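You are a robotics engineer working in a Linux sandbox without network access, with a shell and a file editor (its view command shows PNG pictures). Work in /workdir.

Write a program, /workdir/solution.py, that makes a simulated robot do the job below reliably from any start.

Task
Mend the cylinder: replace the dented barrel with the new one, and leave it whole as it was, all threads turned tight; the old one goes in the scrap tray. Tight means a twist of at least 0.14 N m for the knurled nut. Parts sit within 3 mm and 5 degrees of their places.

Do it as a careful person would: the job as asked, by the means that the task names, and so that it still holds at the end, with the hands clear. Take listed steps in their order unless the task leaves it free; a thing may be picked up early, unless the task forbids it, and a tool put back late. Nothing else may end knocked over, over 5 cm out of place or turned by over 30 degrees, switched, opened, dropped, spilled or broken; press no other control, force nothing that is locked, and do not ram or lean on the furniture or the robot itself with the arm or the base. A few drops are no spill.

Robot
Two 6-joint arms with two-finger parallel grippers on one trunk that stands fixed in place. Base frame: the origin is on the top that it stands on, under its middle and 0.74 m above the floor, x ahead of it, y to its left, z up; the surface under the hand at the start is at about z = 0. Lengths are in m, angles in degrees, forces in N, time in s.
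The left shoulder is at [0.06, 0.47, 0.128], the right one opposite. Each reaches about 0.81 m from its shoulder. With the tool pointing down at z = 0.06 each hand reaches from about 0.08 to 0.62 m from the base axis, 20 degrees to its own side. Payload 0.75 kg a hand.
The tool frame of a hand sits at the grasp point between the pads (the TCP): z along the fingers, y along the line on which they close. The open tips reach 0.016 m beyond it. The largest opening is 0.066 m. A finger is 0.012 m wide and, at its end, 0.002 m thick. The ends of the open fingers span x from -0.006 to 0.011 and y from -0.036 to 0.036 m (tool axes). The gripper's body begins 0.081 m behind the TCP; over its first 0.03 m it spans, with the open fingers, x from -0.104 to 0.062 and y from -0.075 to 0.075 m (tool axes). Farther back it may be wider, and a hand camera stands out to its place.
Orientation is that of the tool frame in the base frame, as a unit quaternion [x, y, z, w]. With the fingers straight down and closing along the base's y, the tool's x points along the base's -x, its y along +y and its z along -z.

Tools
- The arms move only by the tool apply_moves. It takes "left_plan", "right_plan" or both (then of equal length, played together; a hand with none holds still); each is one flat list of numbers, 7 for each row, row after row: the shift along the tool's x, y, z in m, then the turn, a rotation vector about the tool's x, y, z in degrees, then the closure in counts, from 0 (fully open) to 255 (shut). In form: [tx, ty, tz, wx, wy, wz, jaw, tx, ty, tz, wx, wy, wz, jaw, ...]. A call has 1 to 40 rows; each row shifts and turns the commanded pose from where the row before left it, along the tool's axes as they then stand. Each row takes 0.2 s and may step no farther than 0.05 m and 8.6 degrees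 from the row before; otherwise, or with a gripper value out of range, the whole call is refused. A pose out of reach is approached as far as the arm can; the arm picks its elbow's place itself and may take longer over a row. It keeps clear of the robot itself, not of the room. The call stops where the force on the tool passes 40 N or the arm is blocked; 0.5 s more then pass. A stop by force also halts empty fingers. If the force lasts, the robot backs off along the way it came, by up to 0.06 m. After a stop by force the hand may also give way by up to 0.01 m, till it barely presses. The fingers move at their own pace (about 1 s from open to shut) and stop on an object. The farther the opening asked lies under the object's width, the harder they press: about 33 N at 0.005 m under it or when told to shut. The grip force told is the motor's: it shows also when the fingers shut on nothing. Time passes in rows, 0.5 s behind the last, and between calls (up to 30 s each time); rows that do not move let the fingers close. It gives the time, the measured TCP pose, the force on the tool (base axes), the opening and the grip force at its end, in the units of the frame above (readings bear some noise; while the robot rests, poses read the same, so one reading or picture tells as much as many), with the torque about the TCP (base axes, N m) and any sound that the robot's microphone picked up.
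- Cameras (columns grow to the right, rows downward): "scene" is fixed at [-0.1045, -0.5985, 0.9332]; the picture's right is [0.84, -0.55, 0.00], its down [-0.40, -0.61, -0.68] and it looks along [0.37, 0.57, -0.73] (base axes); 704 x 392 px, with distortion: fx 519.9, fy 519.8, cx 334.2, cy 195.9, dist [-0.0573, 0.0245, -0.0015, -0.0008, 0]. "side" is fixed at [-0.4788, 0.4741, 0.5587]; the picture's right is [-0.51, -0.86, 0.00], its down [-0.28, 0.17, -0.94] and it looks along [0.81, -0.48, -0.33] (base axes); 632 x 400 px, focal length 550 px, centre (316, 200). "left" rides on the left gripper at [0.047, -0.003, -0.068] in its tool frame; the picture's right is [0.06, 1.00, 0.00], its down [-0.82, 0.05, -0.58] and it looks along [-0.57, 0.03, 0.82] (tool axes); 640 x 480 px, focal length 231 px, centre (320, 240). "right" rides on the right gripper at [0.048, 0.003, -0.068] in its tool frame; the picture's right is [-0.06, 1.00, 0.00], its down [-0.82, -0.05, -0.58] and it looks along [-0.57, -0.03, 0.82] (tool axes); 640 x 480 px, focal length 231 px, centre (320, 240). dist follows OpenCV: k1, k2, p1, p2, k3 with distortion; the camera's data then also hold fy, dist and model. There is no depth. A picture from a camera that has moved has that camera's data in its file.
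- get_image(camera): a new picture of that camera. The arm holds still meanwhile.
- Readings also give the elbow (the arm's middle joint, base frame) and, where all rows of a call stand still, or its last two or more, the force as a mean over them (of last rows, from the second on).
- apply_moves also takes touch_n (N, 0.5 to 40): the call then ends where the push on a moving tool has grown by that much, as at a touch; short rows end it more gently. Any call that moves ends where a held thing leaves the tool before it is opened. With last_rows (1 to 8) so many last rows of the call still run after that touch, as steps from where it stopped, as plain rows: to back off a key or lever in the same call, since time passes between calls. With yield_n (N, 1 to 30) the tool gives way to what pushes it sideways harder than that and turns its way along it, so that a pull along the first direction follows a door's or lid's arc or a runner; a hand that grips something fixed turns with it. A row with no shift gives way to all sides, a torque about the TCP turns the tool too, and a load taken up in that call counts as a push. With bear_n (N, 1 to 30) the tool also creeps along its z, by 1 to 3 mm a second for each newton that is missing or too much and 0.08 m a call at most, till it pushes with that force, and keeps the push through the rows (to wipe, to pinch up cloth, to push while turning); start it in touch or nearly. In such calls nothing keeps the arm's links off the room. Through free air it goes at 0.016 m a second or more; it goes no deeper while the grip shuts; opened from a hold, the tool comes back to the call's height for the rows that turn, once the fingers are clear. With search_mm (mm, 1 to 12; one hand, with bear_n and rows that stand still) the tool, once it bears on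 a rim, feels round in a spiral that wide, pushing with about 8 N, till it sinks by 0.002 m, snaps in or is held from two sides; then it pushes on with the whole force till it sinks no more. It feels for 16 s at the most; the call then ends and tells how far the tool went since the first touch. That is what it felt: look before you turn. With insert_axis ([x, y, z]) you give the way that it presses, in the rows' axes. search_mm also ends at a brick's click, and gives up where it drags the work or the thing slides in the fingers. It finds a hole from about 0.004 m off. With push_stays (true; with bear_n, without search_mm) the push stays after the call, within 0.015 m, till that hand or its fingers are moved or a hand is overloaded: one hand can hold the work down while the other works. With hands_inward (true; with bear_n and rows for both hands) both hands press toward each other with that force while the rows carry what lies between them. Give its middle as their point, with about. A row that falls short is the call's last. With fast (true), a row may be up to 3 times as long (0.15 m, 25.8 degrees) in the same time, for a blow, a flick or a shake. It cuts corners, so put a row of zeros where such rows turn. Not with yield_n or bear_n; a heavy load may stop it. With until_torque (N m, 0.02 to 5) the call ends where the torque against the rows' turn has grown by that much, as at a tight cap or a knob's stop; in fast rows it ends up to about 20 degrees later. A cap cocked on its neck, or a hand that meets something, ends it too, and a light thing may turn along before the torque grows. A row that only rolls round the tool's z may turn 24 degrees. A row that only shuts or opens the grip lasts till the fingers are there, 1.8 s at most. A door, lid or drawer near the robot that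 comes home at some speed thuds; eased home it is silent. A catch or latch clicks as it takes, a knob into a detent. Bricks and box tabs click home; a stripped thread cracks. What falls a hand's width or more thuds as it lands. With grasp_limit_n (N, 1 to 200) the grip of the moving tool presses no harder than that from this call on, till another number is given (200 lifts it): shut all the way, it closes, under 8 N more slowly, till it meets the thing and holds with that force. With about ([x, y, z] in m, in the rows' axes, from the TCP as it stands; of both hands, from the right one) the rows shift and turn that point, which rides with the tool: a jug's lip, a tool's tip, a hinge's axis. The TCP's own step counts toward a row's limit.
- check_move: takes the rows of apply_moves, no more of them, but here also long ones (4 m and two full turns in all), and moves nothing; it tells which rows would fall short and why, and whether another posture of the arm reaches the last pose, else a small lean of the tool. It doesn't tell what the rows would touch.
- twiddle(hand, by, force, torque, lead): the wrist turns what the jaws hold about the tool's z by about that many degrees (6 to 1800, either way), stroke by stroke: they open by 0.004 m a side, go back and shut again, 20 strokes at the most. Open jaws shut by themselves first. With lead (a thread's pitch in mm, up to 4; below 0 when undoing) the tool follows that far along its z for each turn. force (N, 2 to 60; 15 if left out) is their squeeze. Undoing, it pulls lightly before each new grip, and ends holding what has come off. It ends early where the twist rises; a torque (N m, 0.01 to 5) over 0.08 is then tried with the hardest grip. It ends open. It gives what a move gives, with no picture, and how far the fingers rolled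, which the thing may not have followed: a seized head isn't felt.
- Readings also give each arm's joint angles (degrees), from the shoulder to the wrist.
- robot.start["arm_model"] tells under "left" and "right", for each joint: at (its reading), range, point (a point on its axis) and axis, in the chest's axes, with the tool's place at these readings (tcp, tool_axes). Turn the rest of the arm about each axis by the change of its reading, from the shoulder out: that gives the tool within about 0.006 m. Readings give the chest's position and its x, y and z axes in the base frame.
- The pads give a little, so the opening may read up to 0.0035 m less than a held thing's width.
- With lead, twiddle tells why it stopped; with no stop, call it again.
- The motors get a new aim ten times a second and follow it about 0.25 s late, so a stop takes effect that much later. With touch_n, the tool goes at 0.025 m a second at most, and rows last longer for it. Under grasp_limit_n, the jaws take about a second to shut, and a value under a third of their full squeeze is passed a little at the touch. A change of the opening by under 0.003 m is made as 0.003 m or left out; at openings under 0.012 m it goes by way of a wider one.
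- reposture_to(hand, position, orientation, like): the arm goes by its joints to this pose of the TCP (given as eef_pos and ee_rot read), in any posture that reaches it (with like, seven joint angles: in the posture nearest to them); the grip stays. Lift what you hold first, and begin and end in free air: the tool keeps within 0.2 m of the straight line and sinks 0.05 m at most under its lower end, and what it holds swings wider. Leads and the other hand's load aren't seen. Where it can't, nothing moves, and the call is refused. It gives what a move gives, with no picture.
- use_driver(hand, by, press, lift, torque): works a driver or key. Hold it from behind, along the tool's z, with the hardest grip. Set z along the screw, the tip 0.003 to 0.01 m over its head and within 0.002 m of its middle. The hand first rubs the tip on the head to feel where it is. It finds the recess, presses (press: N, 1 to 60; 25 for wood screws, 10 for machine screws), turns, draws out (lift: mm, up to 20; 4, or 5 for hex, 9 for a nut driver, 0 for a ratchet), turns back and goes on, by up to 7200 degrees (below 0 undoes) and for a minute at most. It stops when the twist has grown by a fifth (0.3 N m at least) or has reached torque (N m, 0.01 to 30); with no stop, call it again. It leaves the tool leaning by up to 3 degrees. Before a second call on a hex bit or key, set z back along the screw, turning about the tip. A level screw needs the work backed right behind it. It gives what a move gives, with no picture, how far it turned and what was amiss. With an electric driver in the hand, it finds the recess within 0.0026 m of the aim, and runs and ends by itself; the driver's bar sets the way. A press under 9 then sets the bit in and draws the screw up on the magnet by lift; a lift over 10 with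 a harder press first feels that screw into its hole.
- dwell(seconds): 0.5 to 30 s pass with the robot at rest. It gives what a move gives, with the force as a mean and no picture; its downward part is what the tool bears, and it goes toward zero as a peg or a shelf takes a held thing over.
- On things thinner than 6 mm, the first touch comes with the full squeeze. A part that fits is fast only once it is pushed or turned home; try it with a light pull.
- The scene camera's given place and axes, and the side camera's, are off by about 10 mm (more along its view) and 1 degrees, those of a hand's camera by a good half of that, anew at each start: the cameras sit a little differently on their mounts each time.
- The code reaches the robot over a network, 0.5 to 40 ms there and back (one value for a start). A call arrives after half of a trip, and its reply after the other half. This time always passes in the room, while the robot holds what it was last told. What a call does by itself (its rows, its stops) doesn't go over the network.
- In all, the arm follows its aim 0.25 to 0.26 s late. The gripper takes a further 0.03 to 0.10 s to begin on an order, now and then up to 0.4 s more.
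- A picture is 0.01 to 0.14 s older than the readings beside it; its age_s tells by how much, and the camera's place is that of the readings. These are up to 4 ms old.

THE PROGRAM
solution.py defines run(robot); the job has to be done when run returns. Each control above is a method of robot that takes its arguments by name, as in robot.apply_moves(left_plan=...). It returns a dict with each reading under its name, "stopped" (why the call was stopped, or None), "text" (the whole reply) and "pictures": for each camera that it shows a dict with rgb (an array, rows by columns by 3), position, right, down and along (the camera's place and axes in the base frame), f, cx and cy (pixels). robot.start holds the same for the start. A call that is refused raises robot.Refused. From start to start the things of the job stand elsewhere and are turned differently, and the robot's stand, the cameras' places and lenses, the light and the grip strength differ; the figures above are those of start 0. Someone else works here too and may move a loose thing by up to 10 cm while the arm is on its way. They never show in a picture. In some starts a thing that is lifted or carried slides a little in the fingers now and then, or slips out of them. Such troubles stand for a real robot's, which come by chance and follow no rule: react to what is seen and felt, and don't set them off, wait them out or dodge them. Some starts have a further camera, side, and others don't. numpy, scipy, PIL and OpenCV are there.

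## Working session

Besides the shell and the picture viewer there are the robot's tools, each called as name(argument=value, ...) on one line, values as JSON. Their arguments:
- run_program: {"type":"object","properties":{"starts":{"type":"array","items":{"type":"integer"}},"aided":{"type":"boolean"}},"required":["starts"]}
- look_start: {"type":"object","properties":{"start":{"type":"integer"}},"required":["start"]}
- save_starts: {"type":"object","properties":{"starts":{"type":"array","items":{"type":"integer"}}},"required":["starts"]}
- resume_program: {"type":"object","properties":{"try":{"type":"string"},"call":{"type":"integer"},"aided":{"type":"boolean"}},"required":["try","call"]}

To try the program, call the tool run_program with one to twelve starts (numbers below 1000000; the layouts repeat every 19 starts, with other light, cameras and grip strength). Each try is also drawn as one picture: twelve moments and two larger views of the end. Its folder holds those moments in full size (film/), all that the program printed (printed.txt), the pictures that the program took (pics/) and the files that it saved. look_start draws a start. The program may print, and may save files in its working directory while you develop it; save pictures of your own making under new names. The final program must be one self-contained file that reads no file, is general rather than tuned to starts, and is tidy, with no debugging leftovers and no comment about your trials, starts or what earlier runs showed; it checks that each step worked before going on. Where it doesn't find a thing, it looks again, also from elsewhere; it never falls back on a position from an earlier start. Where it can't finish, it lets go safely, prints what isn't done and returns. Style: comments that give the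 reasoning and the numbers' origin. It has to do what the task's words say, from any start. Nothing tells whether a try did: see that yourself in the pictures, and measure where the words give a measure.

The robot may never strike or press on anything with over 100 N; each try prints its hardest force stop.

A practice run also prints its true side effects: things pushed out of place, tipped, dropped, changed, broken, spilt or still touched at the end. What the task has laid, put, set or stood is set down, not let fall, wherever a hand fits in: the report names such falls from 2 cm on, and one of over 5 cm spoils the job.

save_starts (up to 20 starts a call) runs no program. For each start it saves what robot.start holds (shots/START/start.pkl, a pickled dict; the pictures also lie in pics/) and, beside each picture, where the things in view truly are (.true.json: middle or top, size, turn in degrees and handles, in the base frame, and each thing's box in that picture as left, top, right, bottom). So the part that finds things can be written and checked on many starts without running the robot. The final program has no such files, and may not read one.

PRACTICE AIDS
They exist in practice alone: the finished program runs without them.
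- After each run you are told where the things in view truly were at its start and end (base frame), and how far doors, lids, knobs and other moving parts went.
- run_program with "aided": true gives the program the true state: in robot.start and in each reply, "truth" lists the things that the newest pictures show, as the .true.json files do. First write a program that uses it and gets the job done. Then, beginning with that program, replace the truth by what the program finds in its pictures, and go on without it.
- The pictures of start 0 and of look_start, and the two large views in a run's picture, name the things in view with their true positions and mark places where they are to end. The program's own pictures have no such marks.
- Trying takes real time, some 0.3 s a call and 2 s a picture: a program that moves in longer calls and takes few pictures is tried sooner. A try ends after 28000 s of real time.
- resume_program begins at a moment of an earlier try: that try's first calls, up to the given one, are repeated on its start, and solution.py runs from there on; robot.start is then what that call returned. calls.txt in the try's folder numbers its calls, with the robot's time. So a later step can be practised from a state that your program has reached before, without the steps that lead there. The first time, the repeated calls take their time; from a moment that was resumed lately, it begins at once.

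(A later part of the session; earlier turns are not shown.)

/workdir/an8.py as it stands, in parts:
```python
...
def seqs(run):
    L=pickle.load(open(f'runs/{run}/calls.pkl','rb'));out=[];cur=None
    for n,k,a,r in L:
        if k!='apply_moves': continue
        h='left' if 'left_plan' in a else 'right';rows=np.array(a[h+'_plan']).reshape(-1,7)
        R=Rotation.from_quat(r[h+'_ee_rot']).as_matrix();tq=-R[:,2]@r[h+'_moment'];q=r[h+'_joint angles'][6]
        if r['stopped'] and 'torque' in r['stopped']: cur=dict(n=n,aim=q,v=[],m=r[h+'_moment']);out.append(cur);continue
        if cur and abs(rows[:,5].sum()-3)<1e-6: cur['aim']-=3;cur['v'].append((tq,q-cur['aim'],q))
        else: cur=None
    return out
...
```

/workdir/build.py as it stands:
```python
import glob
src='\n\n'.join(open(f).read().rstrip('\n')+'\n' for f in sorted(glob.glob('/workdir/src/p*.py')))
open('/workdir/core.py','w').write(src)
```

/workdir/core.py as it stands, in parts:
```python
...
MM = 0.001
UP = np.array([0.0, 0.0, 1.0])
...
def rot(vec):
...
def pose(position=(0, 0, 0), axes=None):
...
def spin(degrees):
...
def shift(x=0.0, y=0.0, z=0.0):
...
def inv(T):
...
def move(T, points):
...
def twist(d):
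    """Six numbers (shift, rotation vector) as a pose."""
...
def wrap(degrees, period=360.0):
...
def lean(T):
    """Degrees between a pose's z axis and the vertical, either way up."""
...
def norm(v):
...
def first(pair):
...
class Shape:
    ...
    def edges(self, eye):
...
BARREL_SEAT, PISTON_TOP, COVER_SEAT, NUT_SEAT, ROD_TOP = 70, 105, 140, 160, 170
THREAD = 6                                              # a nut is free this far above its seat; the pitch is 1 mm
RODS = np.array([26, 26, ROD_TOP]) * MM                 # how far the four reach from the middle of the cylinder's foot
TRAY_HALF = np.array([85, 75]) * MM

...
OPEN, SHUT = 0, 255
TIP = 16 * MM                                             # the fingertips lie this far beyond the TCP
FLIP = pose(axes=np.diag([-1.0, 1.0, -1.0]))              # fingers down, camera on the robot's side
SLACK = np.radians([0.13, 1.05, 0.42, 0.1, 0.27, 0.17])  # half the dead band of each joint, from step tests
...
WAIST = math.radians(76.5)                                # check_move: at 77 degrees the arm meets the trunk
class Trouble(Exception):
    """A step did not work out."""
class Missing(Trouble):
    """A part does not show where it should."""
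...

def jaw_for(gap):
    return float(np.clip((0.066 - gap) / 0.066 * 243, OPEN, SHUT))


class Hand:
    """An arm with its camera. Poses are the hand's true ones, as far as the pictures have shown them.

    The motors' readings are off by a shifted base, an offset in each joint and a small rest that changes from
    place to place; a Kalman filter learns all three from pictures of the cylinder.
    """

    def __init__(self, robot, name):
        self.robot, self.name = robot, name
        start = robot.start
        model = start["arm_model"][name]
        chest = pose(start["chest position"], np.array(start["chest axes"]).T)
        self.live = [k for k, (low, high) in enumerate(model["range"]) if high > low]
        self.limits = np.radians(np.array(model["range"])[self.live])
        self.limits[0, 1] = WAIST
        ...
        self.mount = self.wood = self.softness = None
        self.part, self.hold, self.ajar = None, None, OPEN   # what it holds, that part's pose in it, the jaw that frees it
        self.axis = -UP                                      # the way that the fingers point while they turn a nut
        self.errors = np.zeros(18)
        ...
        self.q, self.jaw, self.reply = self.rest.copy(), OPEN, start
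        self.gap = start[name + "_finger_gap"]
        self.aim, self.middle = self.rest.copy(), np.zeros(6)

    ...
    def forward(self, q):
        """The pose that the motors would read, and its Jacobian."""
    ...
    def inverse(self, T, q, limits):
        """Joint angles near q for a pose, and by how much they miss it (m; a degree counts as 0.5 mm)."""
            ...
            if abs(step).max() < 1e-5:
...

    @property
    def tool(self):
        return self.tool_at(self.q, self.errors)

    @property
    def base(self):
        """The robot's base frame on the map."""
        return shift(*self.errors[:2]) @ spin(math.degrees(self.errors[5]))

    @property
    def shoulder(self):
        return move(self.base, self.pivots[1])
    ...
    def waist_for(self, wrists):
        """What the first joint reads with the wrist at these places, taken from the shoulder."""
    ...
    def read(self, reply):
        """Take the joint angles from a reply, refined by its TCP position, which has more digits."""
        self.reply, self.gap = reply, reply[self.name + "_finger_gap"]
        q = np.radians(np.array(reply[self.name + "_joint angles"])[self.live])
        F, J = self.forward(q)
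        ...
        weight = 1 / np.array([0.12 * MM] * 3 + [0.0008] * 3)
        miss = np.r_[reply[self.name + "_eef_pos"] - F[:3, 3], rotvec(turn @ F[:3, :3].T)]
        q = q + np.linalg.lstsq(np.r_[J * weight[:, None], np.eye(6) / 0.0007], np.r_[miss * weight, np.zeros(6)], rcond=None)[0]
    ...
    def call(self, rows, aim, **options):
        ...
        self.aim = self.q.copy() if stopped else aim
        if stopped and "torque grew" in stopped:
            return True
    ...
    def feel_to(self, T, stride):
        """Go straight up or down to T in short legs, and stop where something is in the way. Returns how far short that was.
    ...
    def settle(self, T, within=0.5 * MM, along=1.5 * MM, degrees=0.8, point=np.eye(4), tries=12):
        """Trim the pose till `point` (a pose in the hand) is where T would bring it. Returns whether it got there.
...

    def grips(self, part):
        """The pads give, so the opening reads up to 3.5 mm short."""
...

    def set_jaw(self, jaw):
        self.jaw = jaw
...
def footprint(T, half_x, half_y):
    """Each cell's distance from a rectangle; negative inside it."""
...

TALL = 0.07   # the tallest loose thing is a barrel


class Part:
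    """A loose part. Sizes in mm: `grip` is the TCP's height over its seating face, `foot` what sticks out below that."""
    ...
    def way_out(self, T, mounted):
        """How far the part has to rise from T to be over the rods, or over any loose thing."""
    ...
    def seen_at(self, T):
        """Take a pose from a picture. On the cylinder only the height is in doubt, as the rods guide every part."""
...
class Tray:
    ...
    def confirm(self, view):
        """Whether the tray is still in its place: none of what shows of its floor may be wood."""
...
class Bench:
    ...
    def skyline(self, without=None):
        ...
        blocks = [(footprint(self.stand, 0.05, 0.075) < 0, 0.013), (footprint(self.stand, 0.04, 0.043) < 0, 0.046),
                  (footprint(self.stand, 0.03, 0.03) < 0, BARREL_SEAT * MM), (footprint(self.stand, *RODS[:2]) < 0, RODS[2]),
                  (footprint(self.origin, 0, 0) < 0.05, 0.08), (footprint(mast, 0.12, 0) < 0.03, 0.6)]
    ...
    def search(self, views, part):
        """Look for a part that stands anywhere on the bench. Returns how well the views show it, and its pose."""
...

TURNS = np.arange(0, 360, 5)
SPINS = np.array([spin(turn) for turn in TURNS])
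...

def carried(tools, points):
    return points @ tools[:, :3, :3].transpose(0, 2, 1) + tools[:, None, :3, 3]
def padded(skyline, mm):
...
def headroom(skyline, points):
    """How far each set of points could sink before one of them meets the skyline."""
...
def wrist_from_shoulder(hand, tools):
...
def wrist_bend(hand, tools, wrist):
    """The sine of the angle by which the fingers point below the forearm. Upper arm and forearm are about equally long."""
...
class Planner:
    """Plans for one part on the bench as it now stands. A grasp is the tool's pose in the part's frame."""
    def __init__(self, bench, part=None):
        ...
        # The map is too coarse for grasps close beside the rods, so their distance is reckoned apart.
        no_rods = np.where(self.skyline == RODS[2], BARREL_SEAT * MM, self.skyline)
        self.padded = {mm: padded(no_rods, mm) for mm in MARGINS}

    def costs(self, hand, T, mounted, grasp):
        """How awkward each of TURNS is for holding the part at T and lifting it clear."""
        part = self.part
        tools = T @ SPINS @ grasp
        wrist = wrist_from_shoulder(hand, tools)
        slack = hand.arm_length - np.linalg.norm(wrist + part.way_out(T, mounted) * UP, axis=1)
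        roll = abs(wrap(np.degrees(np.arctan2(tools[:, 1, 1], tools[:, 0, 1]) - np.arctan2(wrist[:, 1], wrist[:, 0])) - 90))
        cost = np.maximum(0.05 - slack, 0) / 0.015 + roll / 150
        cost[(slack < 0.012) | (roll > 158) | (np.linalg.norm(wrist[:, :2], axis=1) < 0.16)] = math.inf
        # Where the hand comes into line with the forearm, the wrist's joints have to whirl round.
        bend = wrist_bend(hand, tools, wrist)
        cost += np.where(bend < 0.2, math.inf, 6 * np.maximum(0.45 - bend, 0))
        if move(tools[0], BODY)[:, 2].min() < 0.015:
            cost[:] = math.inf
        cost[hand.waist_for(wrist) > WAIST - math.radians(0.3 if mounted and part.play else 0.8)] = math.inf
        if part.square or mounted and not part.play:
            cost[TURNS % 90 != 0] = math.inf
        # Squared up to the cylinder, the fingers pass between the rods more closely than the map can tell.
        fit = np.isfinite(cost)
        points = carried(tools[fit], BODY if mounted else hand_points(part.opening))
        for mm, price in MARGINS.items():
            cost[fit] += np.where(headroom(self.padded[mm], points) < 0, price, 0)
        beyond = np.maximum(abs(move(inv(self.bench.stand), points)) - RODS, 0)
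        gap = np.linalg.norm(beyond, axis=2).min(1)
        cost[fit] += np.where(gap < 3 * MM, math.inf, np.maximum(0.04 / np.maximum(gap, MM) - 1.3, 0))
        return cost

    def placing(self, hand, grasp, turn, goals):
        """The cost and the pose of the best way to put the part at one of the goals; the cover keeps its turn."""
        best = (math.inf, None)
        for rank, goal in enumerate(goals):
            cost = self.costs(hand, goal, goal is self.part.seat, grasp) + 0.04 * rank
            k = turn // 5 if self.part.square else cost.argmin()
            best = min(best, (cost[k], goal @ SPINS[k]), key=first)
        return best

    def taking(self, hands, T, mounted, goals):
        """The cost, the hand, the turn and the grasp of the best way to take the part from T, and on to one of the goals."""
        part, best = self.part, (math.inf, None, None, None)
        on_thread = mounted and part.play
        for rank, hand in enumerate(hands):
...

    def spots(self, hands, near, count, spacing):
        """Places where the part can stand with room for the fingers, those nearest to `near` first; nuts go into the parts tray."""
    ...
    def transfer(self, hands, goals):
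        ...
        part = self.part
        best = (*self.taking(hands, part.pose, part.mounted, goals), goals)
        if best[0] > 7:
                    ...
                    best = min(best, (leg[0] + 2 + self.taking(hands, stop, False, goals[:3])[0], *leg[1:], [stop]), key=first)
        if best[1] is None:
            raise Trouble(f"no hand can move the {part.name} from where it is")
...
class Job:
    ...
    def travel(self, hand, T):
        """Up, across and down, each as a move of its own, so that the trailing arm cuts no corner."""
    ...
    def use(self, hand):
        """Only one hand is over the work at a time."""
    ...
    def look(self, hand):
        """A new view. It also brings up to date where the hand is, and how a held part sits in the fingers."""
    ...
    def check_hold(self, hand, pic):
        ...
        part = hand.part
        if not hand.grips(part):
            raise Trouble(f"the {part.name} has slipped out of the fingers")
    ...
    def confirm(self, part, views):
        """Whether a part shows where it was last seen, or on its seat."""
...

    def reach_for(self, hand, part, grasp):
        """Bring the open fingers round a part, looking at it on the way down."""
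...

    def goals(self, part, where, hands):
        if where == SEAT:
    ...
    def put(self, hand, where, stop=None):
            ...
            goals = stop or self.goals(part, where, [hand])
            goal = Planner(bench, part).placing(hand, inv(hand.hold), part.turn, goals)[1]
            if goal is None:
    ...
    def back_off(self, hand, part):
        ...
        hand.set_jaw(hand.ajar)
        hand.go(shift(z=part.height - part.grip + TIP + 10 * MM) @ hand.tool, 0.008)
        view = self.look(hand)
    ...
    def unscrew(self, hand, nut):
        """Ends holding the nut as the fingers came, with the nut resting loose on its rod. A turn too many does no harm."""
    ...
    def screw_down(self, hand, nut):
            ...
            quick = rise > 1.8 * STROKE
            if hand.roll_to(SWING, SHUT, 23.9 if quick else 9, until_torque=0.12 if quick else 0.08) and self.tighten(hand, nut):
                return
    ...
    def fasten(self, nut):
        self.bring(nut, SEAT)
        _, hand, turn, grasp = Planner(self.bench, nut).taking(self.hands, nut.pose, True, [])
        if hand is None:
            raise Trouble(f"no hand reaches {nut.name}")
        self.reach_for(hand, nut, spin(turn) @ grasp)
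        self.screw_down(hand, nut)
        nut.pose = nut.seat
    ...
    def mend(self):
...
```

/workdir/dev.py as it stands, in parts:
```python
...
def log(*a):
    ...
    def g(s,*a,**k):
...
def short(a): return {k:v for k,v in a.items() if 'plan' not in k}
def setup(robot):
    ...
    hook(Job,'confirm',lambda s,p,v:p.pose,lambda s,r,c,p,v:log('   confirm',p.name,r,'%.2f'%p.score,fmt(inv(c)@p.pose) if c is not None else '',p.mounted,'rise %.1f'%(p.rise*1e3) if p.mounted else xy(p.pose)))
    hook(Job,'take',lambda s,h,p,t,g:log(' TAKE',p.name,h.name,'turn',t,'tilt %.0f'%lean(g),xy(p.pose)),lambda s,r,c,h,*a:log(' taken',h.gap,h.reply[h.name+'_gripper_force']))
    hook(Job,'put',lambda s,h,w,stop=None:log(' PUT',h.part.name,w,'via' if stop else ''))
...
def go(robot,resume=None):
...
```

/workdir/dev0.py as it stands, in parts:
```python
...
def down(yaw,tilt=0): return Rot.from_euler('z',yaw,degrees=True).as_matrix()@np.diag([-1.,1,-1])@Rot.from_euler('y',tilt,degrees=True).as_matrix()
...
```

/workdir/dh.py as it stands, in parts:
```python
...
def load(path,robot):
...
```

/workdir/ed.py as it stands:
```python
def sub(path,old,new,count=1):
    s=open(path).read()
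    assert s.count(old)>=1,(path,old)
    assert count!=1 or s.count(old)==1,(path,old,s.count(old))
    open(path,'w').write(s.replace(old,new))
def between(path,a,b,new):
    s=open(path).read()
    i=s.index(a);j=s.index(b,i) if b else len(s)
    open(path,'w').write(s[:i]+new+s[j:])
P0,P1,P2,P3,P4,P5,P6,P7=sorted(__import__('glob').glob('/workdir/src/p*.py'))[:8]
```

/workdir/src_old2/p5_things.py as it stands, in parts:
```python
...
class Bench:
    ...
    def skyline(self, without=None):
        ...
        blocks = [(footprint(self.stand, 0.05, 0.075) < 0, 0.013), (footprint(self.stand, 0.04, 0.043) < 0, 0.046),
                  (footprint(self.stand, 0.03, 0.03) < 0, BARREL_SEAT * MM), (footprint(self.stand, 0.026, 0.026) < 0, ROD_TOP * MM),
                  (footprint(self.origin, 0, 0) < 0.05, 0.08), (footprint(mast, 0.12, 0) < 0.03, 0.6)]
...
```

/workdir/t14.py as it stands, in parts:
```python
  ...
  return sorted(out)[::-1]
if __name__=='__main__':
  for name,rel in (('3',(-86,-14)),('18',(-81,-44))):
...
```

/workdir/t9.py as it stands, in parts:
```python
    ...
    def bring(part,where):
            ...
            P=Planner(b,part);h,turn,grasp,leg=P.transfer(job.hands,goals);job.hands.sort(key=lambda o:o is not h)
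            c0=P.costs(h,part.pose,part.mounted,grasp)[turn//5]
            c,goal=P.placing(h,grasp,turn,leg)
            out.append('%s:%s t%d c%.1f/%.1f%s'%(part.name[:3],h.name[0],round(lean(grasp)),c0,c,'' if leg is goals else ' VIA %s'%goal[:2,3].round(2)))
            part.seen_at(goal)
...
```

```bash
cd /workdir; cat > e3.py <<'E'
from ed import *
between(P6,'TURNS = np.arange','def carried(','''TURNS = np.arange(0, 360, 3)
SPINS = np.array([spin(turn) for turn in TURNS])
MARGINS = {0: math.inf, 5: 4.0, 10: 3.0, 20: 1.0, 30: 0.3}   # what it costs to come nearer than so many mm to anything

# The gripper from the front is a cross (data sheet and pictures of it), here as boxes between two corners: the rail,
# the bar and wrist behind it, the camera on one side and a spare housing on the other.
BOXES = np.array([[(-22, -75, -110), (22, 75, -72)], [(-35, -39, -230), (35, 39, -85)],
                  [(35, -15, -125), (66, 15, -54)], [(-104, -22, -125), (-35, 22, -81)]]) * MM


def lattice(xs, ys, zs):
    return np.array([(x, y, z) for x in xs for y in ys for z in zs])


def box_points(low, high):
    """Points over a box's front, and down its four long edges."""
    xs, ys, zs = [np.linspace(a, b, 1 + math.ceil((b - a) / 0.016)) for a, b in zip(low, high)]
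    return np.r_[lattice(xs, ys, zs[-1:]), lattice(xs[[0, -1]], ys[[0, -1]], zs[:-1:2])]


BODY = np.concatenate([box_points(*box) for box in BOXES])
FINGER = np.r_[lattice((-2, 8), (0, 2), [16]), lattice((-8, 12), (0, 9), [0]), lattice((-14, 15), (2, 16), [-17]),
               lattice((-21, 0, 22), (4, 19), [-30]), lattice((-27, -9, 9, 27), (6, 21), [-43])] * MM
ROD_POINTS = lattice((-23, 23), (-23, 23), range(BARREL_SEAT, ROD_TOP + 1, 20)) * MM


def hand_points(gap):
    finger = FINGER + [0, gap / 2, 0]
    return np.r_[finger, finger * [1, -1, 1], BODY]


''')
between(P6,'    def costs(','    def spots(','''    def costs(self, hand, T, mounted, grasp):
        """How awkward each of TURNS is for holding the part at T and lifting it clear."""
        part = self.part
        tools = T @ SPINS @ grasp.pose
        wrist = wrist_from_shoulder(hand, tools)
        slack = hand.arm_length - np.linalg.norm(wrist + part.way_out(T, mounted) * UP, axis=1)
        roll = abs(wrap(np.degrees(np.arctan2(tools[:, 1, 1], tools[:, 0, 1]) - np.arctan2(wrist[:, 1], wrist[:, 0])) - 90))
        # Where the hand comes into line with the forearm, the wrist's joints have to whirl round.
        bend = wrist_bend(hand, tools, wrist)
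        cost = np.maximum(0.05 - slack, 0) / 0.015 + roll / 150 + 6 * np.maximum(0.45 - bend, 0)
        fit = (slack > 0.012) & (roll < 158) & (bend > 0.2) & (np.linalg.norm(wrist[:, :2], axis=1) > 0.16)
        fit &= hand.waist_for(wrist) < WAIST - math.radians(0.3 if mounted and part.play else 0.8)
        if part.square or mounted and not part.play:
            fit &= (TURNS % 90 == 0) & (not grasp.by_wall)
        cost[~fit], tools = math.inf, tools[fit]
        # Squared up to the cylinder, the fingers pass between the rods more closely than the map can tell.
        points = carried(tools, BODY if mounted else hand_points(grasp.opening))
        cost[fit] += np.where(points[:, -len(BODY):, 2].min(1) < 0.015, math.inf, 0)
        for mm, price in MARGINS.items():
            cost[fit] += np.where(headroom(self.padded[mm], points) < 0, price, 0)
        rods = ((move(self.bench.stand, ROD_POINTS) - tools[:, None, :3, 3]) @ tools[:, :3, :3])[:, :, None]
        gap = np.linalg.norm(np.maximum(np.maximum(BOXES[:, 0] - rods, rods - BOXES[:, 1]), 0), axis=3).min((1, 2)) - 3 * MM
        cost[fit] += np.where(gap < 2.5 * MM, math.inf, np.maximum(0.04 / np.maximum(gap, MM) - 1.3, 0))
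        return cost

    def placing(self, hand, grasp, turn, goals):
        """The cost and the pose of the best way to put the part at one of the goals; the cover keeps its turn."""
        best = (math.inf, None)
        for rank, goal in enumerate(goals):
            if 0.04 * rank < best[0]:
                cost = self.costs(hand, goal, goal is self.part.seat, grasp) + 0.04 * rank
                k = turn // 3 if self.part.square else cost.argmin()
                best = min(best, (cost[k], goal @ SPINS[k]), key=first)
        return best

    def takings(self, hands, T, mounted):
        """The ways to take the part from T as (cost, hand, turn, grasp), the best first."""
        ways = []
        for rank, hand in enumerate(hands):
            for grasp in self.part.grasps(mounted):
                cost = self.costs(hand, T, mounted, grasp) + grasp.price + rank
                ways += [(cost[k], hand, TURNS[k], grasp) for k in np.argsort(cost)[:4 if self.part.square else 1] if cost[k] < math.inf]
        return sorted(ways, key=first)

    def best_of(self, ways, goals):
        """The way of taking that is cheapest together with putting the part at one of the goals."""
        best = (math.inf, None, None, None)
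        for cost, hand, turn, grasp in ways:
            if cost < best[0]:
                best = min(best, (cost + self.placing(hand, grasp, turn, goals)[0], hand, turn, grasp), key=first)
        return best

''')
between(P6,'        best = (*self.taking(','        if best[1] is None','''        ways = self.takings(hands, part.pose, part.mounted)
        best = (*self.best_of(ways, goals), goals)
        for stop in self.spots(hands, part.pose, 80, 0.03) if best[0] > 7 else []:
            leg = self.best_of(ways, [stop])
            if leg[0] + 2.5 < best[0]:
                onward = self.best_of(self.takings(hands, stop, False), goals[:3])
                best = min(best, (leg[0] + 2 + onward[0], *leg[1:], [stop]), key=first)
''')
between(P5,'class Part:','    @property\n    def rise','''class Grasp:
    """The tool's pose in a part's frame, the width held, how far the fingers open, and how little the grasp is liked."""

    def __init__(self, T, width, opening, price=0.0):
        self.pose, self.width, self.opening, self.price = T, width, opening, price
        self.by_wall = width < 10 * MM


def tipped(degrees):
    """A turn of the hand about the line on which its fingers close."""
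    return pose(axes=rot([0, math.radians(degrees), 0]))


class Part:
    """A loose part. Sizes in mm: `grip` is the TCP's height over its seating face, `foot` what sticks out below that."""

    def __init__(self, name, shape, seat, width, height, grip, opening=66, foot=0, square=False, play=0):
        self.name, self.shape, self.seat, self.square = name, shape, seat, square
        self.width, self.height, self.grip, self.opening, self.foot, self.play = np.array([width, height, grip, opening, foot, play]) * MM
        self.radius = self.width / (math.sqrt(2) if square else 2)
        self.pose, self.mounted, self.turn = seat, True, 0.0

    def grasps(self, mounted):
        """From above, or tilted to reach farther or past the cylinder; a nut is turned with as little tilt as can be.

        A barrel that stands in a tight corner can be taken by its wall, which gives the hand 25 mm more room.
        """
        on_thread = mounted and self.play
        for tilt in range(-12, 13) if on_thread else (0, 6, -6, 10, -10, 15, -15, 25, -25, 35, -35, 45, -45):
            yield Grasp(shift(z=self.grip) @ FLIP @ tipped(tilt), self.width, self.opening, abs(tilt) / (3 if on_thread else 12))
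            for side in (-25, 25) if self.height == TALL and abs(tilt) <= 15 else ():
                yield Grasp(shift(y=side * MM, z=71 * MM) @ FLIP @ tipped(tilt), 3.5 * MM, 16 * MM, 3 + abs(tilt) / 12)

''')
sub(P5,"TALL = 0.07   #","TALL = 70 * MM   #")
sub(P2,"RODS = np.array([26, 26, ROD_TOP]) * MM                 # how far the four reach from the middle of the cylinder's foot\n","")
sub(P5,"(footprint(self.stand, *RODS[:2]) < 0, RODS[2])","(footprint(self.stand, 0.026, 0.026) < 0, ROD_TOP * MM)")
sub(P6,"self.skyline == RODS[2]","self.skyline == ROD_TOP * MM")
# hand keeps the grasp
sub(P3,"        self.part, self.hold, self.ajar = None, None, OPEN   # what it holds, that part's pose in it, the jaw that frees it\n",
"        self.part = self.hold = self.grasp = None            # what it holds, that part's pose in it, and how it took it\n")
between(P3,"    def grips(","    def set_jaw",'''    @property
    def grips(self):
        """The pads give, so the opening reads up to 3.5 mm short."""
        return self.jaw == SHUT and max(self.grasp.width - 4 * MM, 0.5 * MM) < self.gap < self.grasp.width + 2.5 * MM

    @property
    def ajar(self):
        """The jaw's value that frees the part: 243 counts span the full opening of 66 mm."""
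        return OPEN if self.grasp is None else float(243 * (1 - self.grasp.opening / 0.066))

''')
between(P3,"def jaw_for(","class Hand","")
import re
s=open(P7).read();s=re.sub(r'hand\.grips\([a-z.]+\)','hand.grips',s);open(P7,'w').write(s)
between(P7,"    def reach_for(","    def goals(",'''    def reach_for(self, hand, part, turn, grasp):
        """Bring the open fingers round a part, looking at it on the way down."""
        self.use(hand)
        planned, inside = part.pose, spin(turn) @ grasp.pose
        hand.grasp, hand.axis, part.turn = grasp, (planned @ inside)[:3, 2], turn
        hand.set_jaw(hand.ajar)
        over = part.height - inside[2, 3] + TIP + 7 * MM
        height = max(part.way_out(part.pose, part.mounted), over)
        self.travel(hand, shift(z=height) @ planned @ inside)
        while True:
            view = self.look(hand)
            if not self.confirm(part, [view]) or norm(part.pose[:3, 3] - planned[:3, 3]) > 15 * MM:
                raise Missing(part, view)
            if height < over + 10 * MM:
                break
            height = over
            hand.go(shift(z=height) @ part.pose @ inside, 0.012)
        hand.settle(shift(z=height) @ part.pose @ inside, 1.2 * MM, 4 * MM, 1.5)
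        if hand.feel_to(part.pose @ inside, 6 * MM) > 4 * MM:
            raise Trouble(f"the fingers touched something on their way to the {part.name}")
        hand.settle(part.pose @ inside, 0.7 * MM)

    def take(self, hand, part, turn, grasp):
        self.reach_for(hand, part, turn, grasp)
        if part.mounted and part.play:
            self.unscrew(hand, part)
        else:
            hand.set_jaw(SHUT)
        if not hand.grips:
            raise Trouble(f"the fingers did not close on the {part.name}")
        start = part.pose @ spin(turn) @ grasp.pose
        if part.mounted and hand.feel_to(shift(z=12 * MM) @ start, 6 * MM) > 6 * MM:
            raise Trouble(f"the {part.name} does not come off")
        hand.part, hand.hold, self.bench.lifted = part, inv(grasp.pose), part
        hand.go(shift(z=part.way_out(part.pose, part.mounted)) @ start, 0.006 if part.mounted else 0.012)
        self.look(hand)

''')
sub(P7,"placing(hand, inv(hand.hold), part.turn, goals)[1]","placing(hand, Grasp(inv(hand.hold), hand.grasp.width, hand.grasp.opening), part.turn, goals)[1]")
sub(P7,"hand.go(shift(z=part.height - part.grip + TIP + 10 * MM) @ hand.tool, 0.008)","hand.go(shift(z=part.height - hand.grasp.pose[2, 3] + TIP + 10 * MM) @ hand.tool, 0.008)")
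sub(P7,'''        _, hand, turn, grasp = Planner(self.bench, nut).taking(self.hands, nut.pose, True, [])
        if hand is None:
            raise Trouble(f"no hand reaches {nut.name}")
        self.reach_for(hand, nut, spin(turn) @ grasp)
''','''        ways = Planner(self.bench, nut).takings(self.hands, nut.pose, True)
        if not ways:
            raise Trouble(f"no hand reaches {nut.name}")
        _, hand, turn, grasp = ways[0]
        self.reach_for(hand, nut, turn, grasp)
''')
sub('dev.py',"'tilt %.0f'%lean(g),","'tilt %.0f'%lean(g.pose),'WALL'*g.by_wall,")
sub('t9.py',"[turn//5]","[turn//3]");sub('t9.py',"round(lean(grasp)),c0","round(lean(grasp.pose))+1000*grasp.by_wall,c0")
E
python3 e3.py; python3 build.py; time python3 t9.py
```

```text
3 0.95 nut:l t0 c0.0/0.3 | nut:l t0 c0.0/0.3 | nut:l t0 c0.0/0.1 | nut:l t0 c0.0/0.2 | end:l t0 c0.2/0.5 | den:l t45 c1.2/0.1 | new:l t1006 c2.3/0.0 VIA [0.33 0.59] | new:l t0 c0.0/1.2 | end:l t0 c0.4/0.4 | nut:l t0 c0.3/0.0 | nut:l t0 c0.3/0.0 | nut:l t0 c0.0/0.0 | nut:l t0 c0.0/0.0 7
4 0.93 nut:r t1 c0.4/0.5 | nut:r t0 c0.3/0.4 | nut:r t5 c0.4/0.4 | nut:r t0 c0.0/0.6 | end:r t0 c0.1/0.6 | den:r t15 c0.5/0.3 | new:l t15 c0.0/0.5 | end:r t0 c0.9/0.1 | nut:r t6 c0.0/0.1 | nut:r t0 c0.0/0.3 | nut:r t6 c0.3/0.3 | nut:r t0 c0.3/0.0 3
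6 0.89 nut:l t0 c0.0/0.3 | nut:l t0 c0.0/0.3 | nut:l t0 c0.0/0.0 | nut:l t0 c0.0/0.2 | end:l t0 c0.2/0.4 | den:l t35 c0.7/0.9 | new:l t25 c0.6/0.6 | end:l t0 c0.3/0.4 | nut:l t0 c0.3/0.0 | nut:l t0 c0.3/0.0 | nut:l t0 c0.2/0.0 | nut:l t0 c0.2/0.0 2
7 0.87 nut:l t0 c0.8/0.4 | nut:l t0 c0.0/0.4 | nut:l t0 c0.0/0.4 | nut:l t0 c1.8/0.5 | end:l t0 c0.2/0.1 | den:r t25 c0.6/0.0 | new:l t15 c0.2/0.6 | end:l t0 c0.1/0.5 | nut:l t6 c0.5/0.0 | nut:l t0 c0.3/0.0 | nut:l t0 c0.4/0.0 | nut:l t10 c0.5/0.0 2
12 0.9 nut:l t0 c0.0/0.3 | nut:l t0 c0.0/0.3 | nut:l t0 c0.0/0.1 | nut:l t0 c0.0/0.4 | end:l t0 c0.2/0.3 | den:l t35 c0.7/1.5 | new:l t15 c0.1/0.9 | end:l t0 c0.3/0.4 | nut:l t0 c0.3/0.0 | nut:l t0 c0.3/0.0 | nut:l t0 c0.2/0.0 | nut:l t0 c0.0/0.0 2
15 0.81 nut:l t4 c0.5/0.3 | nut:l t0 c0.0/0.4 | nut:l t2 c0.2/0.5 | nut:l t0 c0.0/0.5 | end:l t0 c0.1/0.7 | den:l t0 c1.1/0.0 | new:l t6 c0.1/1.0 | end:l t0 c0.3/0.5 | nut:l t6 c0.1/0.3 | nut:l t0 c0.0/0.0 | nut:l t6 c0.3/0.1 | nut:l t0 c0.3/0.0 3
18 0.94 nut:l t0 c0.0/0.3 | nut:l t0 c0.0/0.3 | nut:l t0 c0.0/0.1 | nut:l t0 c0.0/0.4 | end:l t0 c0.2/0.5 | den:l t25 c0.7/0.7 | new:l t6 c6.9/1.0 | end:l t0 c0.3/0.4 | nut:l t0 c0.3/0.0 | nut:l t0 c0.3/0.0 | nut:l t0 c0.0/0.0 | nut:l t0 c0.1/0.0 4
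real	1m2.584s
user	1m1.694s
sys	0m0.673s
```

```bash
cd /workdir; python3 - <<'E'
from ed import *
sub(P6,'''        for stop in self.spots(hands, part.pose, 80, 0.03) if best[0] > 7 else []:
            leg = self.best_of(ways, [stop])
            if leg[0] + 2.5 < best[0]:
                onward = self.best_of(self.takings(hands, stop, False), goals[:3])
                best = min(best, (leg[0] + 2 + onward[0], *leg[1:], [stop]), key=first)
''','''        for rank, stop in enumerate(self.spots(hands, part.pose, 80, 0.03) if best[0] > 6 else []):
            cost, *leg = self.best_of(ways, [stop])
            cost += 1 + 0.03 * rank
            if cost + 0.5 < best[0]:
                best = min(best, (cost + self.best_of(self.takings(hands, stop, False), goals[:3])[0], *leg, [stop]), key=first)
''')
sub(P5,"16 * MM, 3 + abs(tilt) / 12","16 * MM, 2 + abs(tilt) / 12")
E
python3 build.py; python3 t9.py | cut -d'|' -f6-9; cat > solution.py <<'E'
import sys; sys.path.insert(0,'/workdir')
import dev
def run(robot):
    dev.go(robot)
E
cat > summ2.py <<'E'
import sys,glob,re
for d in sorted(glob.glob('/workdir/runs/%s_start*'%sys.argv[1]),key=lambda s:int(s.split('start')[1])):
    L=open(d+'/log.txt').read().split('\n');print('==',d.split('/')[-1],[l for l in L if l][-1][:100])
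    for l in L:
        if re.search(r'SAY|SOUND|WALL|via|threaded False|tighten False|Error',l) or (len(sys.argv)>2 and re.search(sys.argv[2],l)): print('  ',l[:170])
    print('   settle fails',sum('settle False' in l for l in L),'locate fails',sum(bool(re.search(r'locate \w+ False',l)) for l in L),'min hold',min([float(l.split('hold')[1].split()[0]) for l in L if '  hold ' in l] or [0]))
E
```

```text
 den:l t45 c1.2/0.1 | new:l t1006 c2.3/0.0 VIA [0.36 0.06] | new:l t0 c0.0/1.2 | end:l t0 c0.4/0.4 
 den:r t15 c0.5/0.3 | new:l t15 c0.0/0.5 | end:r t0 c0.9/0.1 | nut:r t6 c0.0/0.1 
 den:l t35 c0.7/0.9 | new:l t25 c0.6/0.6 | end:l t0 c0.3/0.4 | nut:l t0 c0.3/0.0 
 den:r t25 c0.6/0.0 | new:l t15 c0.2/0.6 | end:l t0 c0.1/0.5 | nut:l t6 c0.5/0.0 
 den:l t35 c0.7/1.5 | new:l t15 c0.1/0.9 | end:l t0 c0.3/0.4 | nut:l t0 c0.3/0.0 
 den:l t0 c1.1/0.0 | new:l t6 c0.1/1.0 | end:l t0 c0.3/0.5 | nut:l t6 c0.1/0.3 
 den:l t25 c0.7/0.7 | new:l t1006 c1.6/0.4 VIA [0.35 0.04] | new:l t0 c0.0/1.2 | end:l t0 c0.3/0.4 
```

run_program(starts=[3,18,6,13,7,14], aided=true)

```text
start 3: the program ran to its end; ended at 61 s after 26 calls; force stops 0; side effects: none; picture: runs/024_start3/film.png
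truly, at the start (base frame, m): new barrel middle [0.149, 0.111, 0.035], turned -29.0 degrees; end cover middle [0.235, 0.125, 0.149], turned -90.0 degrees; knurled nut middle [0.212, 0.148, 0.17], turned -90.0 degrees; knurled nut middle [0.258, 0.148, 0.17], turned -90.0 degrees; knurled nut middle [0.212, 0.102, 0.17], turned -90.0 degrees; knurled nut middle [0.258, 0.102, 0.17], turned -90.0 degrees; dented barrel middle [0.235, 0.125, 0.105], turned -90.0 degrees; scrap tray top [0.237, -0.172, 0.004], turned -123.0 degrees; leaflet middle [0.524, 0.049, 0.133], turned -82.0 degrees; blue parts tray middle [0.255, 0.445, 0.008], turned -90.0 degrees; scrap tray middle [0.237, -0.172, 0.018], turned -123.0 degrees
truly, at the end (base frame, m): new barrel middle [0.149, 0.111, 0.035], turned -29.0 degrees; end cover middle [0.235, 0.125, 0.149], turned -90.0 degrees; knurled nut middle [0.212, 0.148, 0.17], turned -90.0 degrees; knurled nut middle [0.258, 0.148, 0.17], turned -90.0 degrees; knurled nut middle [0.212, 0.102, 0.17], turned -90.0 degrees; knurled nut middle [0.258, 0.102, 0.17], turned -90.0 degrees; dented barrel middle [0.235, 0.125, 0.105], turned -90.0 degrees; scrap tray top [0.237, -0.172, 0.004], turned -123.0 degrees; leaflet middle [0.524, 0.049, 0.133], turned -82.0 degrees; blue parts tray middle [0.255, 0.445, 0.008], turned -90.0 degrees; scrap tray middle [0.237, -0.172, 0.018], turned -123.0 degrees
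FAIL 26 TypeError("can't multiply sequence by non-int of type 'numpy.bool'") ['  File "/workdir/dev.py", line 32, in <lambda>', "    hook(Job,'take',lambda s,h,p,t,g:log(' TAKE',p.name,h.name,'turn',t,'tilt %.0f'%lean(g.pose),'WALL'*g.by_wall,xy(p.pose)),lambda s,r,c,h,*a:log(' taken',h.gap,h.reply[h.name+'_gripper_force']))"]

start 18: the program ran to its end; ended at 60 s after 26 calls; force stops 0; side effects: none; picture: runs/024_start18/film.png
truly, at the start (base frame, m): new barrel middle [0.154, 0.081, 0.035], turned 99.0 degrees; end cover middle [0.235, 0.125, 0.149], turned -90.0 degrees; knurled nut middle [0.212, 0.148, 0.17], turned -90.0 degrees; knurled nut middle [0.258, 0.148, 0.17], turned -90.0 degrees; knurled nut middle [0.212, 0.102, 0.17], turned -90.0 degrees; knurled nut middle [0.258, 0.102, 0.17], turned -90.0 degrees; dented barrel middle [0.235, 0.125, 0.105], turned -90.0 degrees; scrap tray top [0.139, -0.108, 0.004], turned -92.0 degrees; leaflet middle [0.485, 0.219, 0.133], turned -78.0 degrees; blue parts tray middle [0.255, 0.445, 0.008], turned -90.0 degrees
truly, at the end (base frame, m): new barrel middle [0.154, 0.081, 0.035], turned 99.0 degrees; end cover middle [0.235, 0.125, 0.149], turned -90.0 degrees; knurled nut middle [0.212, 0.148, 0.17], turned -90.0 degrees; knurled nut middle [0.258, 0.148, 0.17], turned -90.0 degrees; knurled nut middle [0.212, 0.102, 0.17], turned -90.0 degrees; knurled nut middle [0.258, 0.102, 0.17], turned -90.0 degrees; dented barrel middle [0.235, 0.125, 0.105], turned -90.0 degrees; scrap tray top [0.139, -0.108, 0.004], turned -92.0 degrees; leaflet middle [0.485, 0.219, 0.133], turned -78.0 degrees; scrap tray middle [0.139, -0.108, 0.018], turned -92.0 degrees; blue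 parts tray middle [0.255, 0.445, 0.008], turned -90.0 degrees
FAIL 26 TypeError("can't multiply sequence by non-int of type 'numpy.bool'") ['  File "/workdir/dev.py", line 32, in <lambda>', "    hook(Job,'take',lambda s,h,p,t,g:log(' TAKE',p.name,h.name,'turn',t,'tilt %.0f'%lean(g.pose),'WALL'*g.by_wall,xy(p.pose)),lambda s,r,c,h,*a:log(' taken',h.gap,h.reply[h.name+'_gripper_force']))"]

start 6: the program ran to its end; ended at 61 s after 26 calls; force stops 0; side effects: none; picture: runs/024_start6/film.png
truly, at the start (base frame, m): new barrel middle [0.045, 0.178, 0.035], turned -60.0 degrees; end cover middle [0.235, 0.125, 0.149], turned -90.0 degrees; knurled nut middle [0.212, 0.148, 0.17], turned -90.0 degrees; knurled nut middle [0.258, 0.148, 0.17], turned -90.0 degrees; knurled nut middle [0.212, 0.102, 0.17], turned -90.0 degrees; knurled nut middle [0.258, 0.102, 0.17], turned -90.0 degrees; dented barrel middle [0.235, 0.125, 0.105], turned -90.0 degrees; scrap tray top [0.174, -0.162, 0.004], turned -94.0 degrees; leaflet middle [0.503, 0.181, 0.133], turned -107.0 degrees; blue parts tray middle [0.255, 0.445, 0.008], turned -90.0 degrees
truly, at the end (base frame, m): new barrel middle [0.045, 0.178, 0.035], turned -60.0 degrees; end cover middle [0.235, 0.125, 0.149], turned -90.0 degrees; knurled nut middle [0.212, 0.148, 0.17], turned -90.0 degrees; knurled nut middle [0.258, 0.148, 0.17], turned -90.0 degrees; knurled nut middle [0.212, 0.102, 0.17], turned -90.0 degrees; knurled nut middle [0.258, 0.102, 0.17], turned -90.0 degrees; dented barrel middle [0.235, 0.125, 0.105], turned -90.0 degrees; scrap tray top [0.174, -0.162, 0.004], turned -94.0 degrees; leaflet middle [0.503, 0.181, 0.133], turned -107.0 degrees; blue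 parts tray middle [0.255, 0.445, 0.008], turned -90.0 degrees; scrap tray middle [0.174, -0.162, 0.018], turned -94.0 degrees
FAIL 26 TypeError("can't multiply sequence by non-int of type 'numpy.bool'") ['  File "/workdir/dev.py", line 32, in <lambda>', "    hook(Job,'take',lambda s,h,p,t,g:log(' TAKE',p.name,h.name,'turn',t,'tilt %.0f'%lean(g.pose),'WALL'*g.by_wall,xy(p.pose)),lambda s,r,c,h,*a:log(' taken',h.gap,h.reply[h.name+'_gripper_force']))"]

start 13: the program ran to its end; ended at 61 s after 26 calls; force stops 0; side effects: none; picture: runs/024_start13/film.png
truly, at the start (base frame, m): new barrel middle [0.089, 0.168, 0.035], turned 77.0 degrees; end cover middle [0.235, 0.075, 0.149], turned -90.0 degrees; knurled nut middle [0.212, 0.098, 0.17], turned -90.0 degrees; knurled nut middle [0.258, 0.098, 0.17], turned -90.0 degrees; knurled nut middle [0.212, 0.052, 0.17], turned -90.0 degrees; knurled nut middle [0.258, 0.052, 0.17], turned -90.0 degrees; dented barrel middle [0.235, 0.075, 0.105], turned -90.0 degrees; scrap tray top [0.136, -0.129, 0.004], turned -90.0 degrees; leaflet middle [0.516, 0.134, 0.133], turned -89.0 degrees; blue parts tray middle [0.255, 0.395, 0.008], turned -90.0 degrees
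truly, at the end (base frame, m): new barrel middle [0.089, 0.168, 0.035], turned 77.0 degrees; end cover middle [0.235, 0.075, 0.149], turned -90.0 degrees; knurled nut middle [0.212, 0.098, 0.17], turned -90.0 degrees; knurled nut middle [0.258, 0.098, 0.17], turned -90.0 degrees; knurled nut middle [0.212, 0.052, 0.17], turned -90.0 degrees; knurled nut middle [0.258, 0.052, 0.17], turned -90.0 degrees; dented barrel middle [0.235, 0.075, 0.105], turned -90.0 degrees; scrap tray top [0.136, -0.129, 0.004], turned -90.0 degrees; leaflet middle [0.516, 0.134, 0.133], turned -89.0 degrees; blue parts tray middle [0.255, 0.395, 0.008], turned -90.0 degrees; scrap tray middle [0.136, -0.129, 0.018], turned -90.0 degrees
FAIL 26 TypeError("can't multiply sequence by non-int of type 'numpy.bool'") ['  File "/workdir/dev.py", line 32, in <lambda>', "    hook(Job,'take',lambda s,h,p,t,g:log(' TAKE',p.name,h.name,'turn',t,'tilt %.0f'%lean(g.pose),'WALL'*g.by_wall,xy(p.pose)),lambda s,r,c,h,*a:log(' taken',h.gap,h.reply[h.name+'_gripper_force']))"]

start 7: the program ran to its end; ended at 59 s after 26 calls; force stops 0; side effects: none; picture: runs/024_start7/film.png
truly, at the start (base frame, m): new barrel middle [0.133, 0.096, 0.035], turned 112.0 degrees; end cover middle [0.235, 0.025, 0.149], turned -90.0 degrees; knurled nut middle [0.212, 0.048, 0.17], turned -90.0 degrees; knurled nut middle [0.258, 0.048, 0.17], turned -90.0 degrees; knurled nut middle [0.212, 0.002, 0.17], turned -90.0 degrees; knurled nut middle [0.258, 0.002, 0.17], turned -90.0 degrees; dented barrel middle [0.235, 0.025, 0.105], turned -90.0 degrees; scrap tray top [0.25, -0.25, 0.004], turned -77.0 degrees; scrap tray middle [0.25, -0.25, 0.018], turned -77.0 degrees; blue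 parts tray middle [0.255, 0.345, 0.008], turned -90.0 degrees; leaflet middle [0.595, 0.106, 0.133], turned -99.0 degrees
truly, at the end (base frame, m): new barrel middle [0.133, 0.096, 0.035], turned 112.0 degrees; end cover middle [0.235, 0.025, 0.149], turned -90.0 degrees; knurled nut middle [0.212, 0.048, 0.17], turned -90.0 degrees; knurled nut middle [0.258, 0.048, 0.17], turned -90.0 degrees; knurled nut middle [0.212, 0.002, 0.17], turned -90.0 degrees; knurled nut middle [0.258, 0.002, 0.17], turned -90.0 degrees; dented barrel middle [0.235, 0.025, 0.105], turned -90.0 degrees; scrap tray top [0.25, -0.25, 0.004], turned -77.0 degrees; leaflet middle [0.595, 0.106, 0.133], turned -99.0 degrees; blue parts tray middle [0.255, 0.345, 0.008], turned -90.0 degrees; scrap tray middle [0.25, -0.25, 0.018], turned -77.0 degrees
FAIL 26 TypeError("can't multiply sequence by non-int of type 'numpy.bool'") ['  File "/workdir/dev.py", line 32, in <lambda>', "    hook(Job,'take',lambda s,h,p,t,g:log(' TAKE',p.name,h.name,'turn',t,'tilt %.0f'%lean(g.pose),'WALL'*g.by_wall,xy(p.pose)),lambda s,r,c,h,*a:log(' taken',h.gap,h.reply[h.name+'_gripper_force']))"]

start 14: the program ran to its end; ended at 61 s after 26 calls; force stops 0; side effects: none; picture: runs/024_start14/film.png
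truly, at the start (base frame, m): new barrel middle [0.097, 0.154, 0.035], turned -128.0 degrees; end cover middle [0.235, 0.125, 0.149], turned -90.0 degrees; knurled nut middle [0.212, 0.148, 0.17], turned -90.0 degrees; knurled nut middle [0.258, 0.148, 0.17], turned -90.0 degrees; knurled nut middle [0.212, 0.102, 0.17], turned -90.0 degrees; knurled nut middle [0.258, 0.102, 0.17], turned -90.0 degrees; dented barrel middle [0.235, 0.125, 0.105], turned -90.0 degrees; scrap tray top [0.163, -0.111, 0.004], turned -89.0 degrees; blue parts tray middle [0.255, 0.445, 0.008], turned -90.0 degrees; leaflet middle [0.505, 0.07, 0.133], turned -88.0 degrees
truly, at the end (base frame, m): new barrel middle [0.097, 0.154, 0.035], turned -128.0 degrees; end cover middle [0.235, 0.125, 0.149], turned -90.0 degrees; knurled nut middle [0.212, 0.148, 0.17], turned -90.0 degrees; knurled nut middle [0.258, 0.148, 0.17], turned -90.0 degrees; knurled nut middle [0.212, 0.102, 0.17], turned -90.0 degrees; knurled nut middle [0.258, 0.102, 0.17], turned -90.0 degrees; dented barrel middle [0.235, 0.125, 0.105], turned -90.0 degrees; scrap tray top [0.163, -0.111, 0.004], turned -89.0 degrees; leaflet middle [0.505, 0.07, 0.133], turned -88.0 degrees; scrap tray middle [0.163, -0.111, 0.018], turned -89.0 degrees; blue parts tray middle [0.255, 0.445, 0.008], turned -90.0 degrees
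FAIL 26 TypeError("can't multiply sequence by non-int of type 'numpy.bool'") ['  File "/workdir/dev.py", line 32, in <lambda>', "    hook(Job,'take',lambda s,h,p,t,g:log(' TAKE',p.name,h.name,'turn',t,'tilt %.0f'%lean(g.pose),'WALL'*g.by_wall,xy(p.pose)),lambda s,r,c,h,*a:log(' taken',h.gap,h.reply[h.name+'_gripper_force']))"]
```

```bash
cd /workdir; python3 summ2.py 024
```

```text
== 024_start3 TypeError: can't multiply sequence by non-int of type 'numpy.bool'
       hook(Job,'take',lambda s,h,p,t,g:log(' TAKE',p.name,h.name,'turn',t,'tilt %.0f'%lean(g.pose),'WALL'*g.by_wall,xy(p.pose)),lambda s,r,c,h,*a:log(' taken',h.gap,h.reply
   TypeError: can't multiply sequence by non-int of type 'numpy.bool'
   settle fails 0 locate fails 0 min hold 0
== 024_start6 TypeError: can't multiply sequence by non-int of type 'numpy.bool'
       hook(Job,'take',lambda s,h,p,t,g:log(' TAKE',p.name,h.name,'turn',t,'tilt %.0f'%lean(g.pose),'WALL'*g.by_wall,xy(p.pose)),lambda s,r,c,h,*a:log(' taken',h.gap,h.reply
   TypeError: can't multiply sequence by non-int of type 'numpy.bool'
   settle fails 0 locate fails 0 min hold 0
== 024_start7 TypeError: can't multiply sequence by non-int of type 'numpy.bool'
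       hook(Job,'take',lambda s,h,p,t,g:log(' TAKE',p.name,h.name,'turn',t,'tilt %.0f'%lean(g.pose),'WALL'*g.by_wall,xy(p.pose)),lambda s,r,c,h,*a:log(' taken',h.gap,h.reply
   TypeError: can't multiply sequence by non-int of type 'numpy.bool'
   settle fails 0 locate fails 0 min hold 0
== 024_start13 TypeError: can't multiply sequence by non-int of type 'numpy.bool'
       hook(Job,'take',lambda s,h,p,t,g:log(' TAKE',p.name,h.name,'turn',t,'tilt %.0f'%lean(g.pose),'WALL'*g.by_wall,xy(p.pose)),lambda s,r,c,h,*a:log(' taken',h.gap,h.reply
   TypeError: can't multiply sequence by non-int of type 'numpy.bool'
   settle fails 0 locate fails 0 min hold 0
== 024_start14 TypeError: can't multiply sequence by non-int of type 'numpy.bool'
       hook(Job,'take',lambda s,h,p,t,g:log(' TAKE',p.name,h.name,'turn',t,'tilt %.0f'%lean(g.pose),'WALL'*g.by_wall,xy(p.pose)),lambda s,r,c,h,*a:log(' taken',h.gap,h.reply
   TypeError: can't multiply sequence by non-int of type 'numpy.bool'
   settle fails 0 locate fails 0 min hold 0
== 024_start18 TypeError: can't multiply sequence by non-int of type 'numpy.bool'
       hook(Job,'take',lambda s,h,p,t,g:log(' TAKE',p.name,h.name,'turn',t,'tilt %.0f'%lean(g.pose),'WALL'*g.by_wall,xy(p.pose)),lambda s,r,c,h,*a:log(' taken',h.gap,h.reply
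   TypeError: can't multiply sequence by non-int of type 'numpy.bool'
   settle fails 0 locate fails 0 min hold 0
```

```bash
cd /workdir; sed -i "s/'WALL'\*g.by_wall/'WALL' if g.by_wall else ''/" dev.py; cat > fake.py <<'E'
"""kinematic stand-in for the robot, to catch slips in the motion logic; vision is bypassed"""
from dh import *
import dev,core,sys
class Fake:
    class Refused(Exception): pass
    def __init__(s,job):
        s.job=job;s.H={h.name:h for h in job.hands};s.q={h.name:h.aim.copy() for h in job.hands};s.gap={n:.0659 for n in s.H};s.t=0;s.start={};s.turn=0
    def reply(s,stopped=None,tq=0):
        r=dict(t=s.t,stopped=stopped,text='')
        for n,h in s.H.items():
            T=h.forward(s.q[n])[0];a=np.zeros(7);a[h.live]=np.degrees(s.q[n])
            r.update({n+'_finger_gap':s.gap[n],n+'_joint angles':a,n+'_eef_pos':T[:3,3],n+'_ee_rot':Rotation.from_matrix(T[:3,:3]).as_quat(),n+'_moment':-T[:3,2]*tq,n+'_gripper_force':33})
        return r
    def apply_moves(s,**k):
        n='left' if 'left_plan' in k else 'right';h=s.H[n];rows=np.array(k[n+'_plan']).reshape(-1,7);assert len(rows)<=40
        for row in rows:
            assert norm(row[:3])<=.05 and (norm(row[3:6])<=8.6 or (norm(row[:5])==0 and abs(row[5])<=24)) and 0<=row[6]<=255,row
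            s.q[n]=h.inverse(h.forward(s.q[n])[0]@twist(np.r_[row[:3],np.radians(row[3:6])]),s.q[n],s.q[n][:,None]+[-1,1])[0];s.t+=.2
            s.gap[n]=h.grasp.width-.001 if row[6]==255 else .066*(1-row[6]/243)
        s.t+=.5
        return s.reply('torque grew' if k.get('until_torque',1)<.1 else None,.3)
    def reposture_to(s,**k): s.q[k['hand']]=np.radians(np.array(k['like'])[s.H[k['hand']].live]);return s.reply()
def blind():
    core.SLACK[:]=0
    Job.look=lambda s,h:None
    def confirm(s,p,v): p.score=1;p.seen_at(p.pose);return True
    Job.confirm=confirm;Tray.confirm=lambda s,v:True
def load_job(path):
    spy,job=pickle.load(open(path,'rb'));b=job.bench
    for h in job.hands: h.grasp=None;h.middle=np.zeros(6);h.aim=h.q.copy()
    spy._r=Fake(job);spy.Refused=Fake.Refused;spy.log=[]
    return spy,job
if __name__=='__main__':
    blind();os.makedirs('/tmp/fk',exist_ok=True)
    spy,job=load_job(sys.argv[1]);os.chdir('/tmp/fk');dev.setup(spy);job.mend();print('done',spy.n,spy._r.t)
E
time python3 fake.py runs/024_start3/step0.pkl; grep "TAKE\|PUT\|SAY" /tmp/fk/log.txt | sed -n 11,18p
```

```text
done 513 956.1000000000602
214 t408  TAKE dented barrel left turn 270 tilt 35  (0.255 0.129 0.0700 -3)
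229 t431  PUT dented barrel into the scrap tray 
239 t446  TAKE new barrel left turn 210 tilt 6 WALL (0.168 0.120 0.0000 0)
249 t462  PUT new barrel onto the cylinder via
260 t478  TAKE new barrel left turn 213 tilt 0  (0.240 -0.000 -0.0015 71)
272 t493  PUT new barrel onto the cylinder 
293 t519  TAKE end cover left turn 270 tilt 0  (0.315 0.290 0.0035 -3)
305 t536  PUT end cover onto the cylinder 
real	0m12.090s
user	0m12.061s
sys	0m0.204s
```

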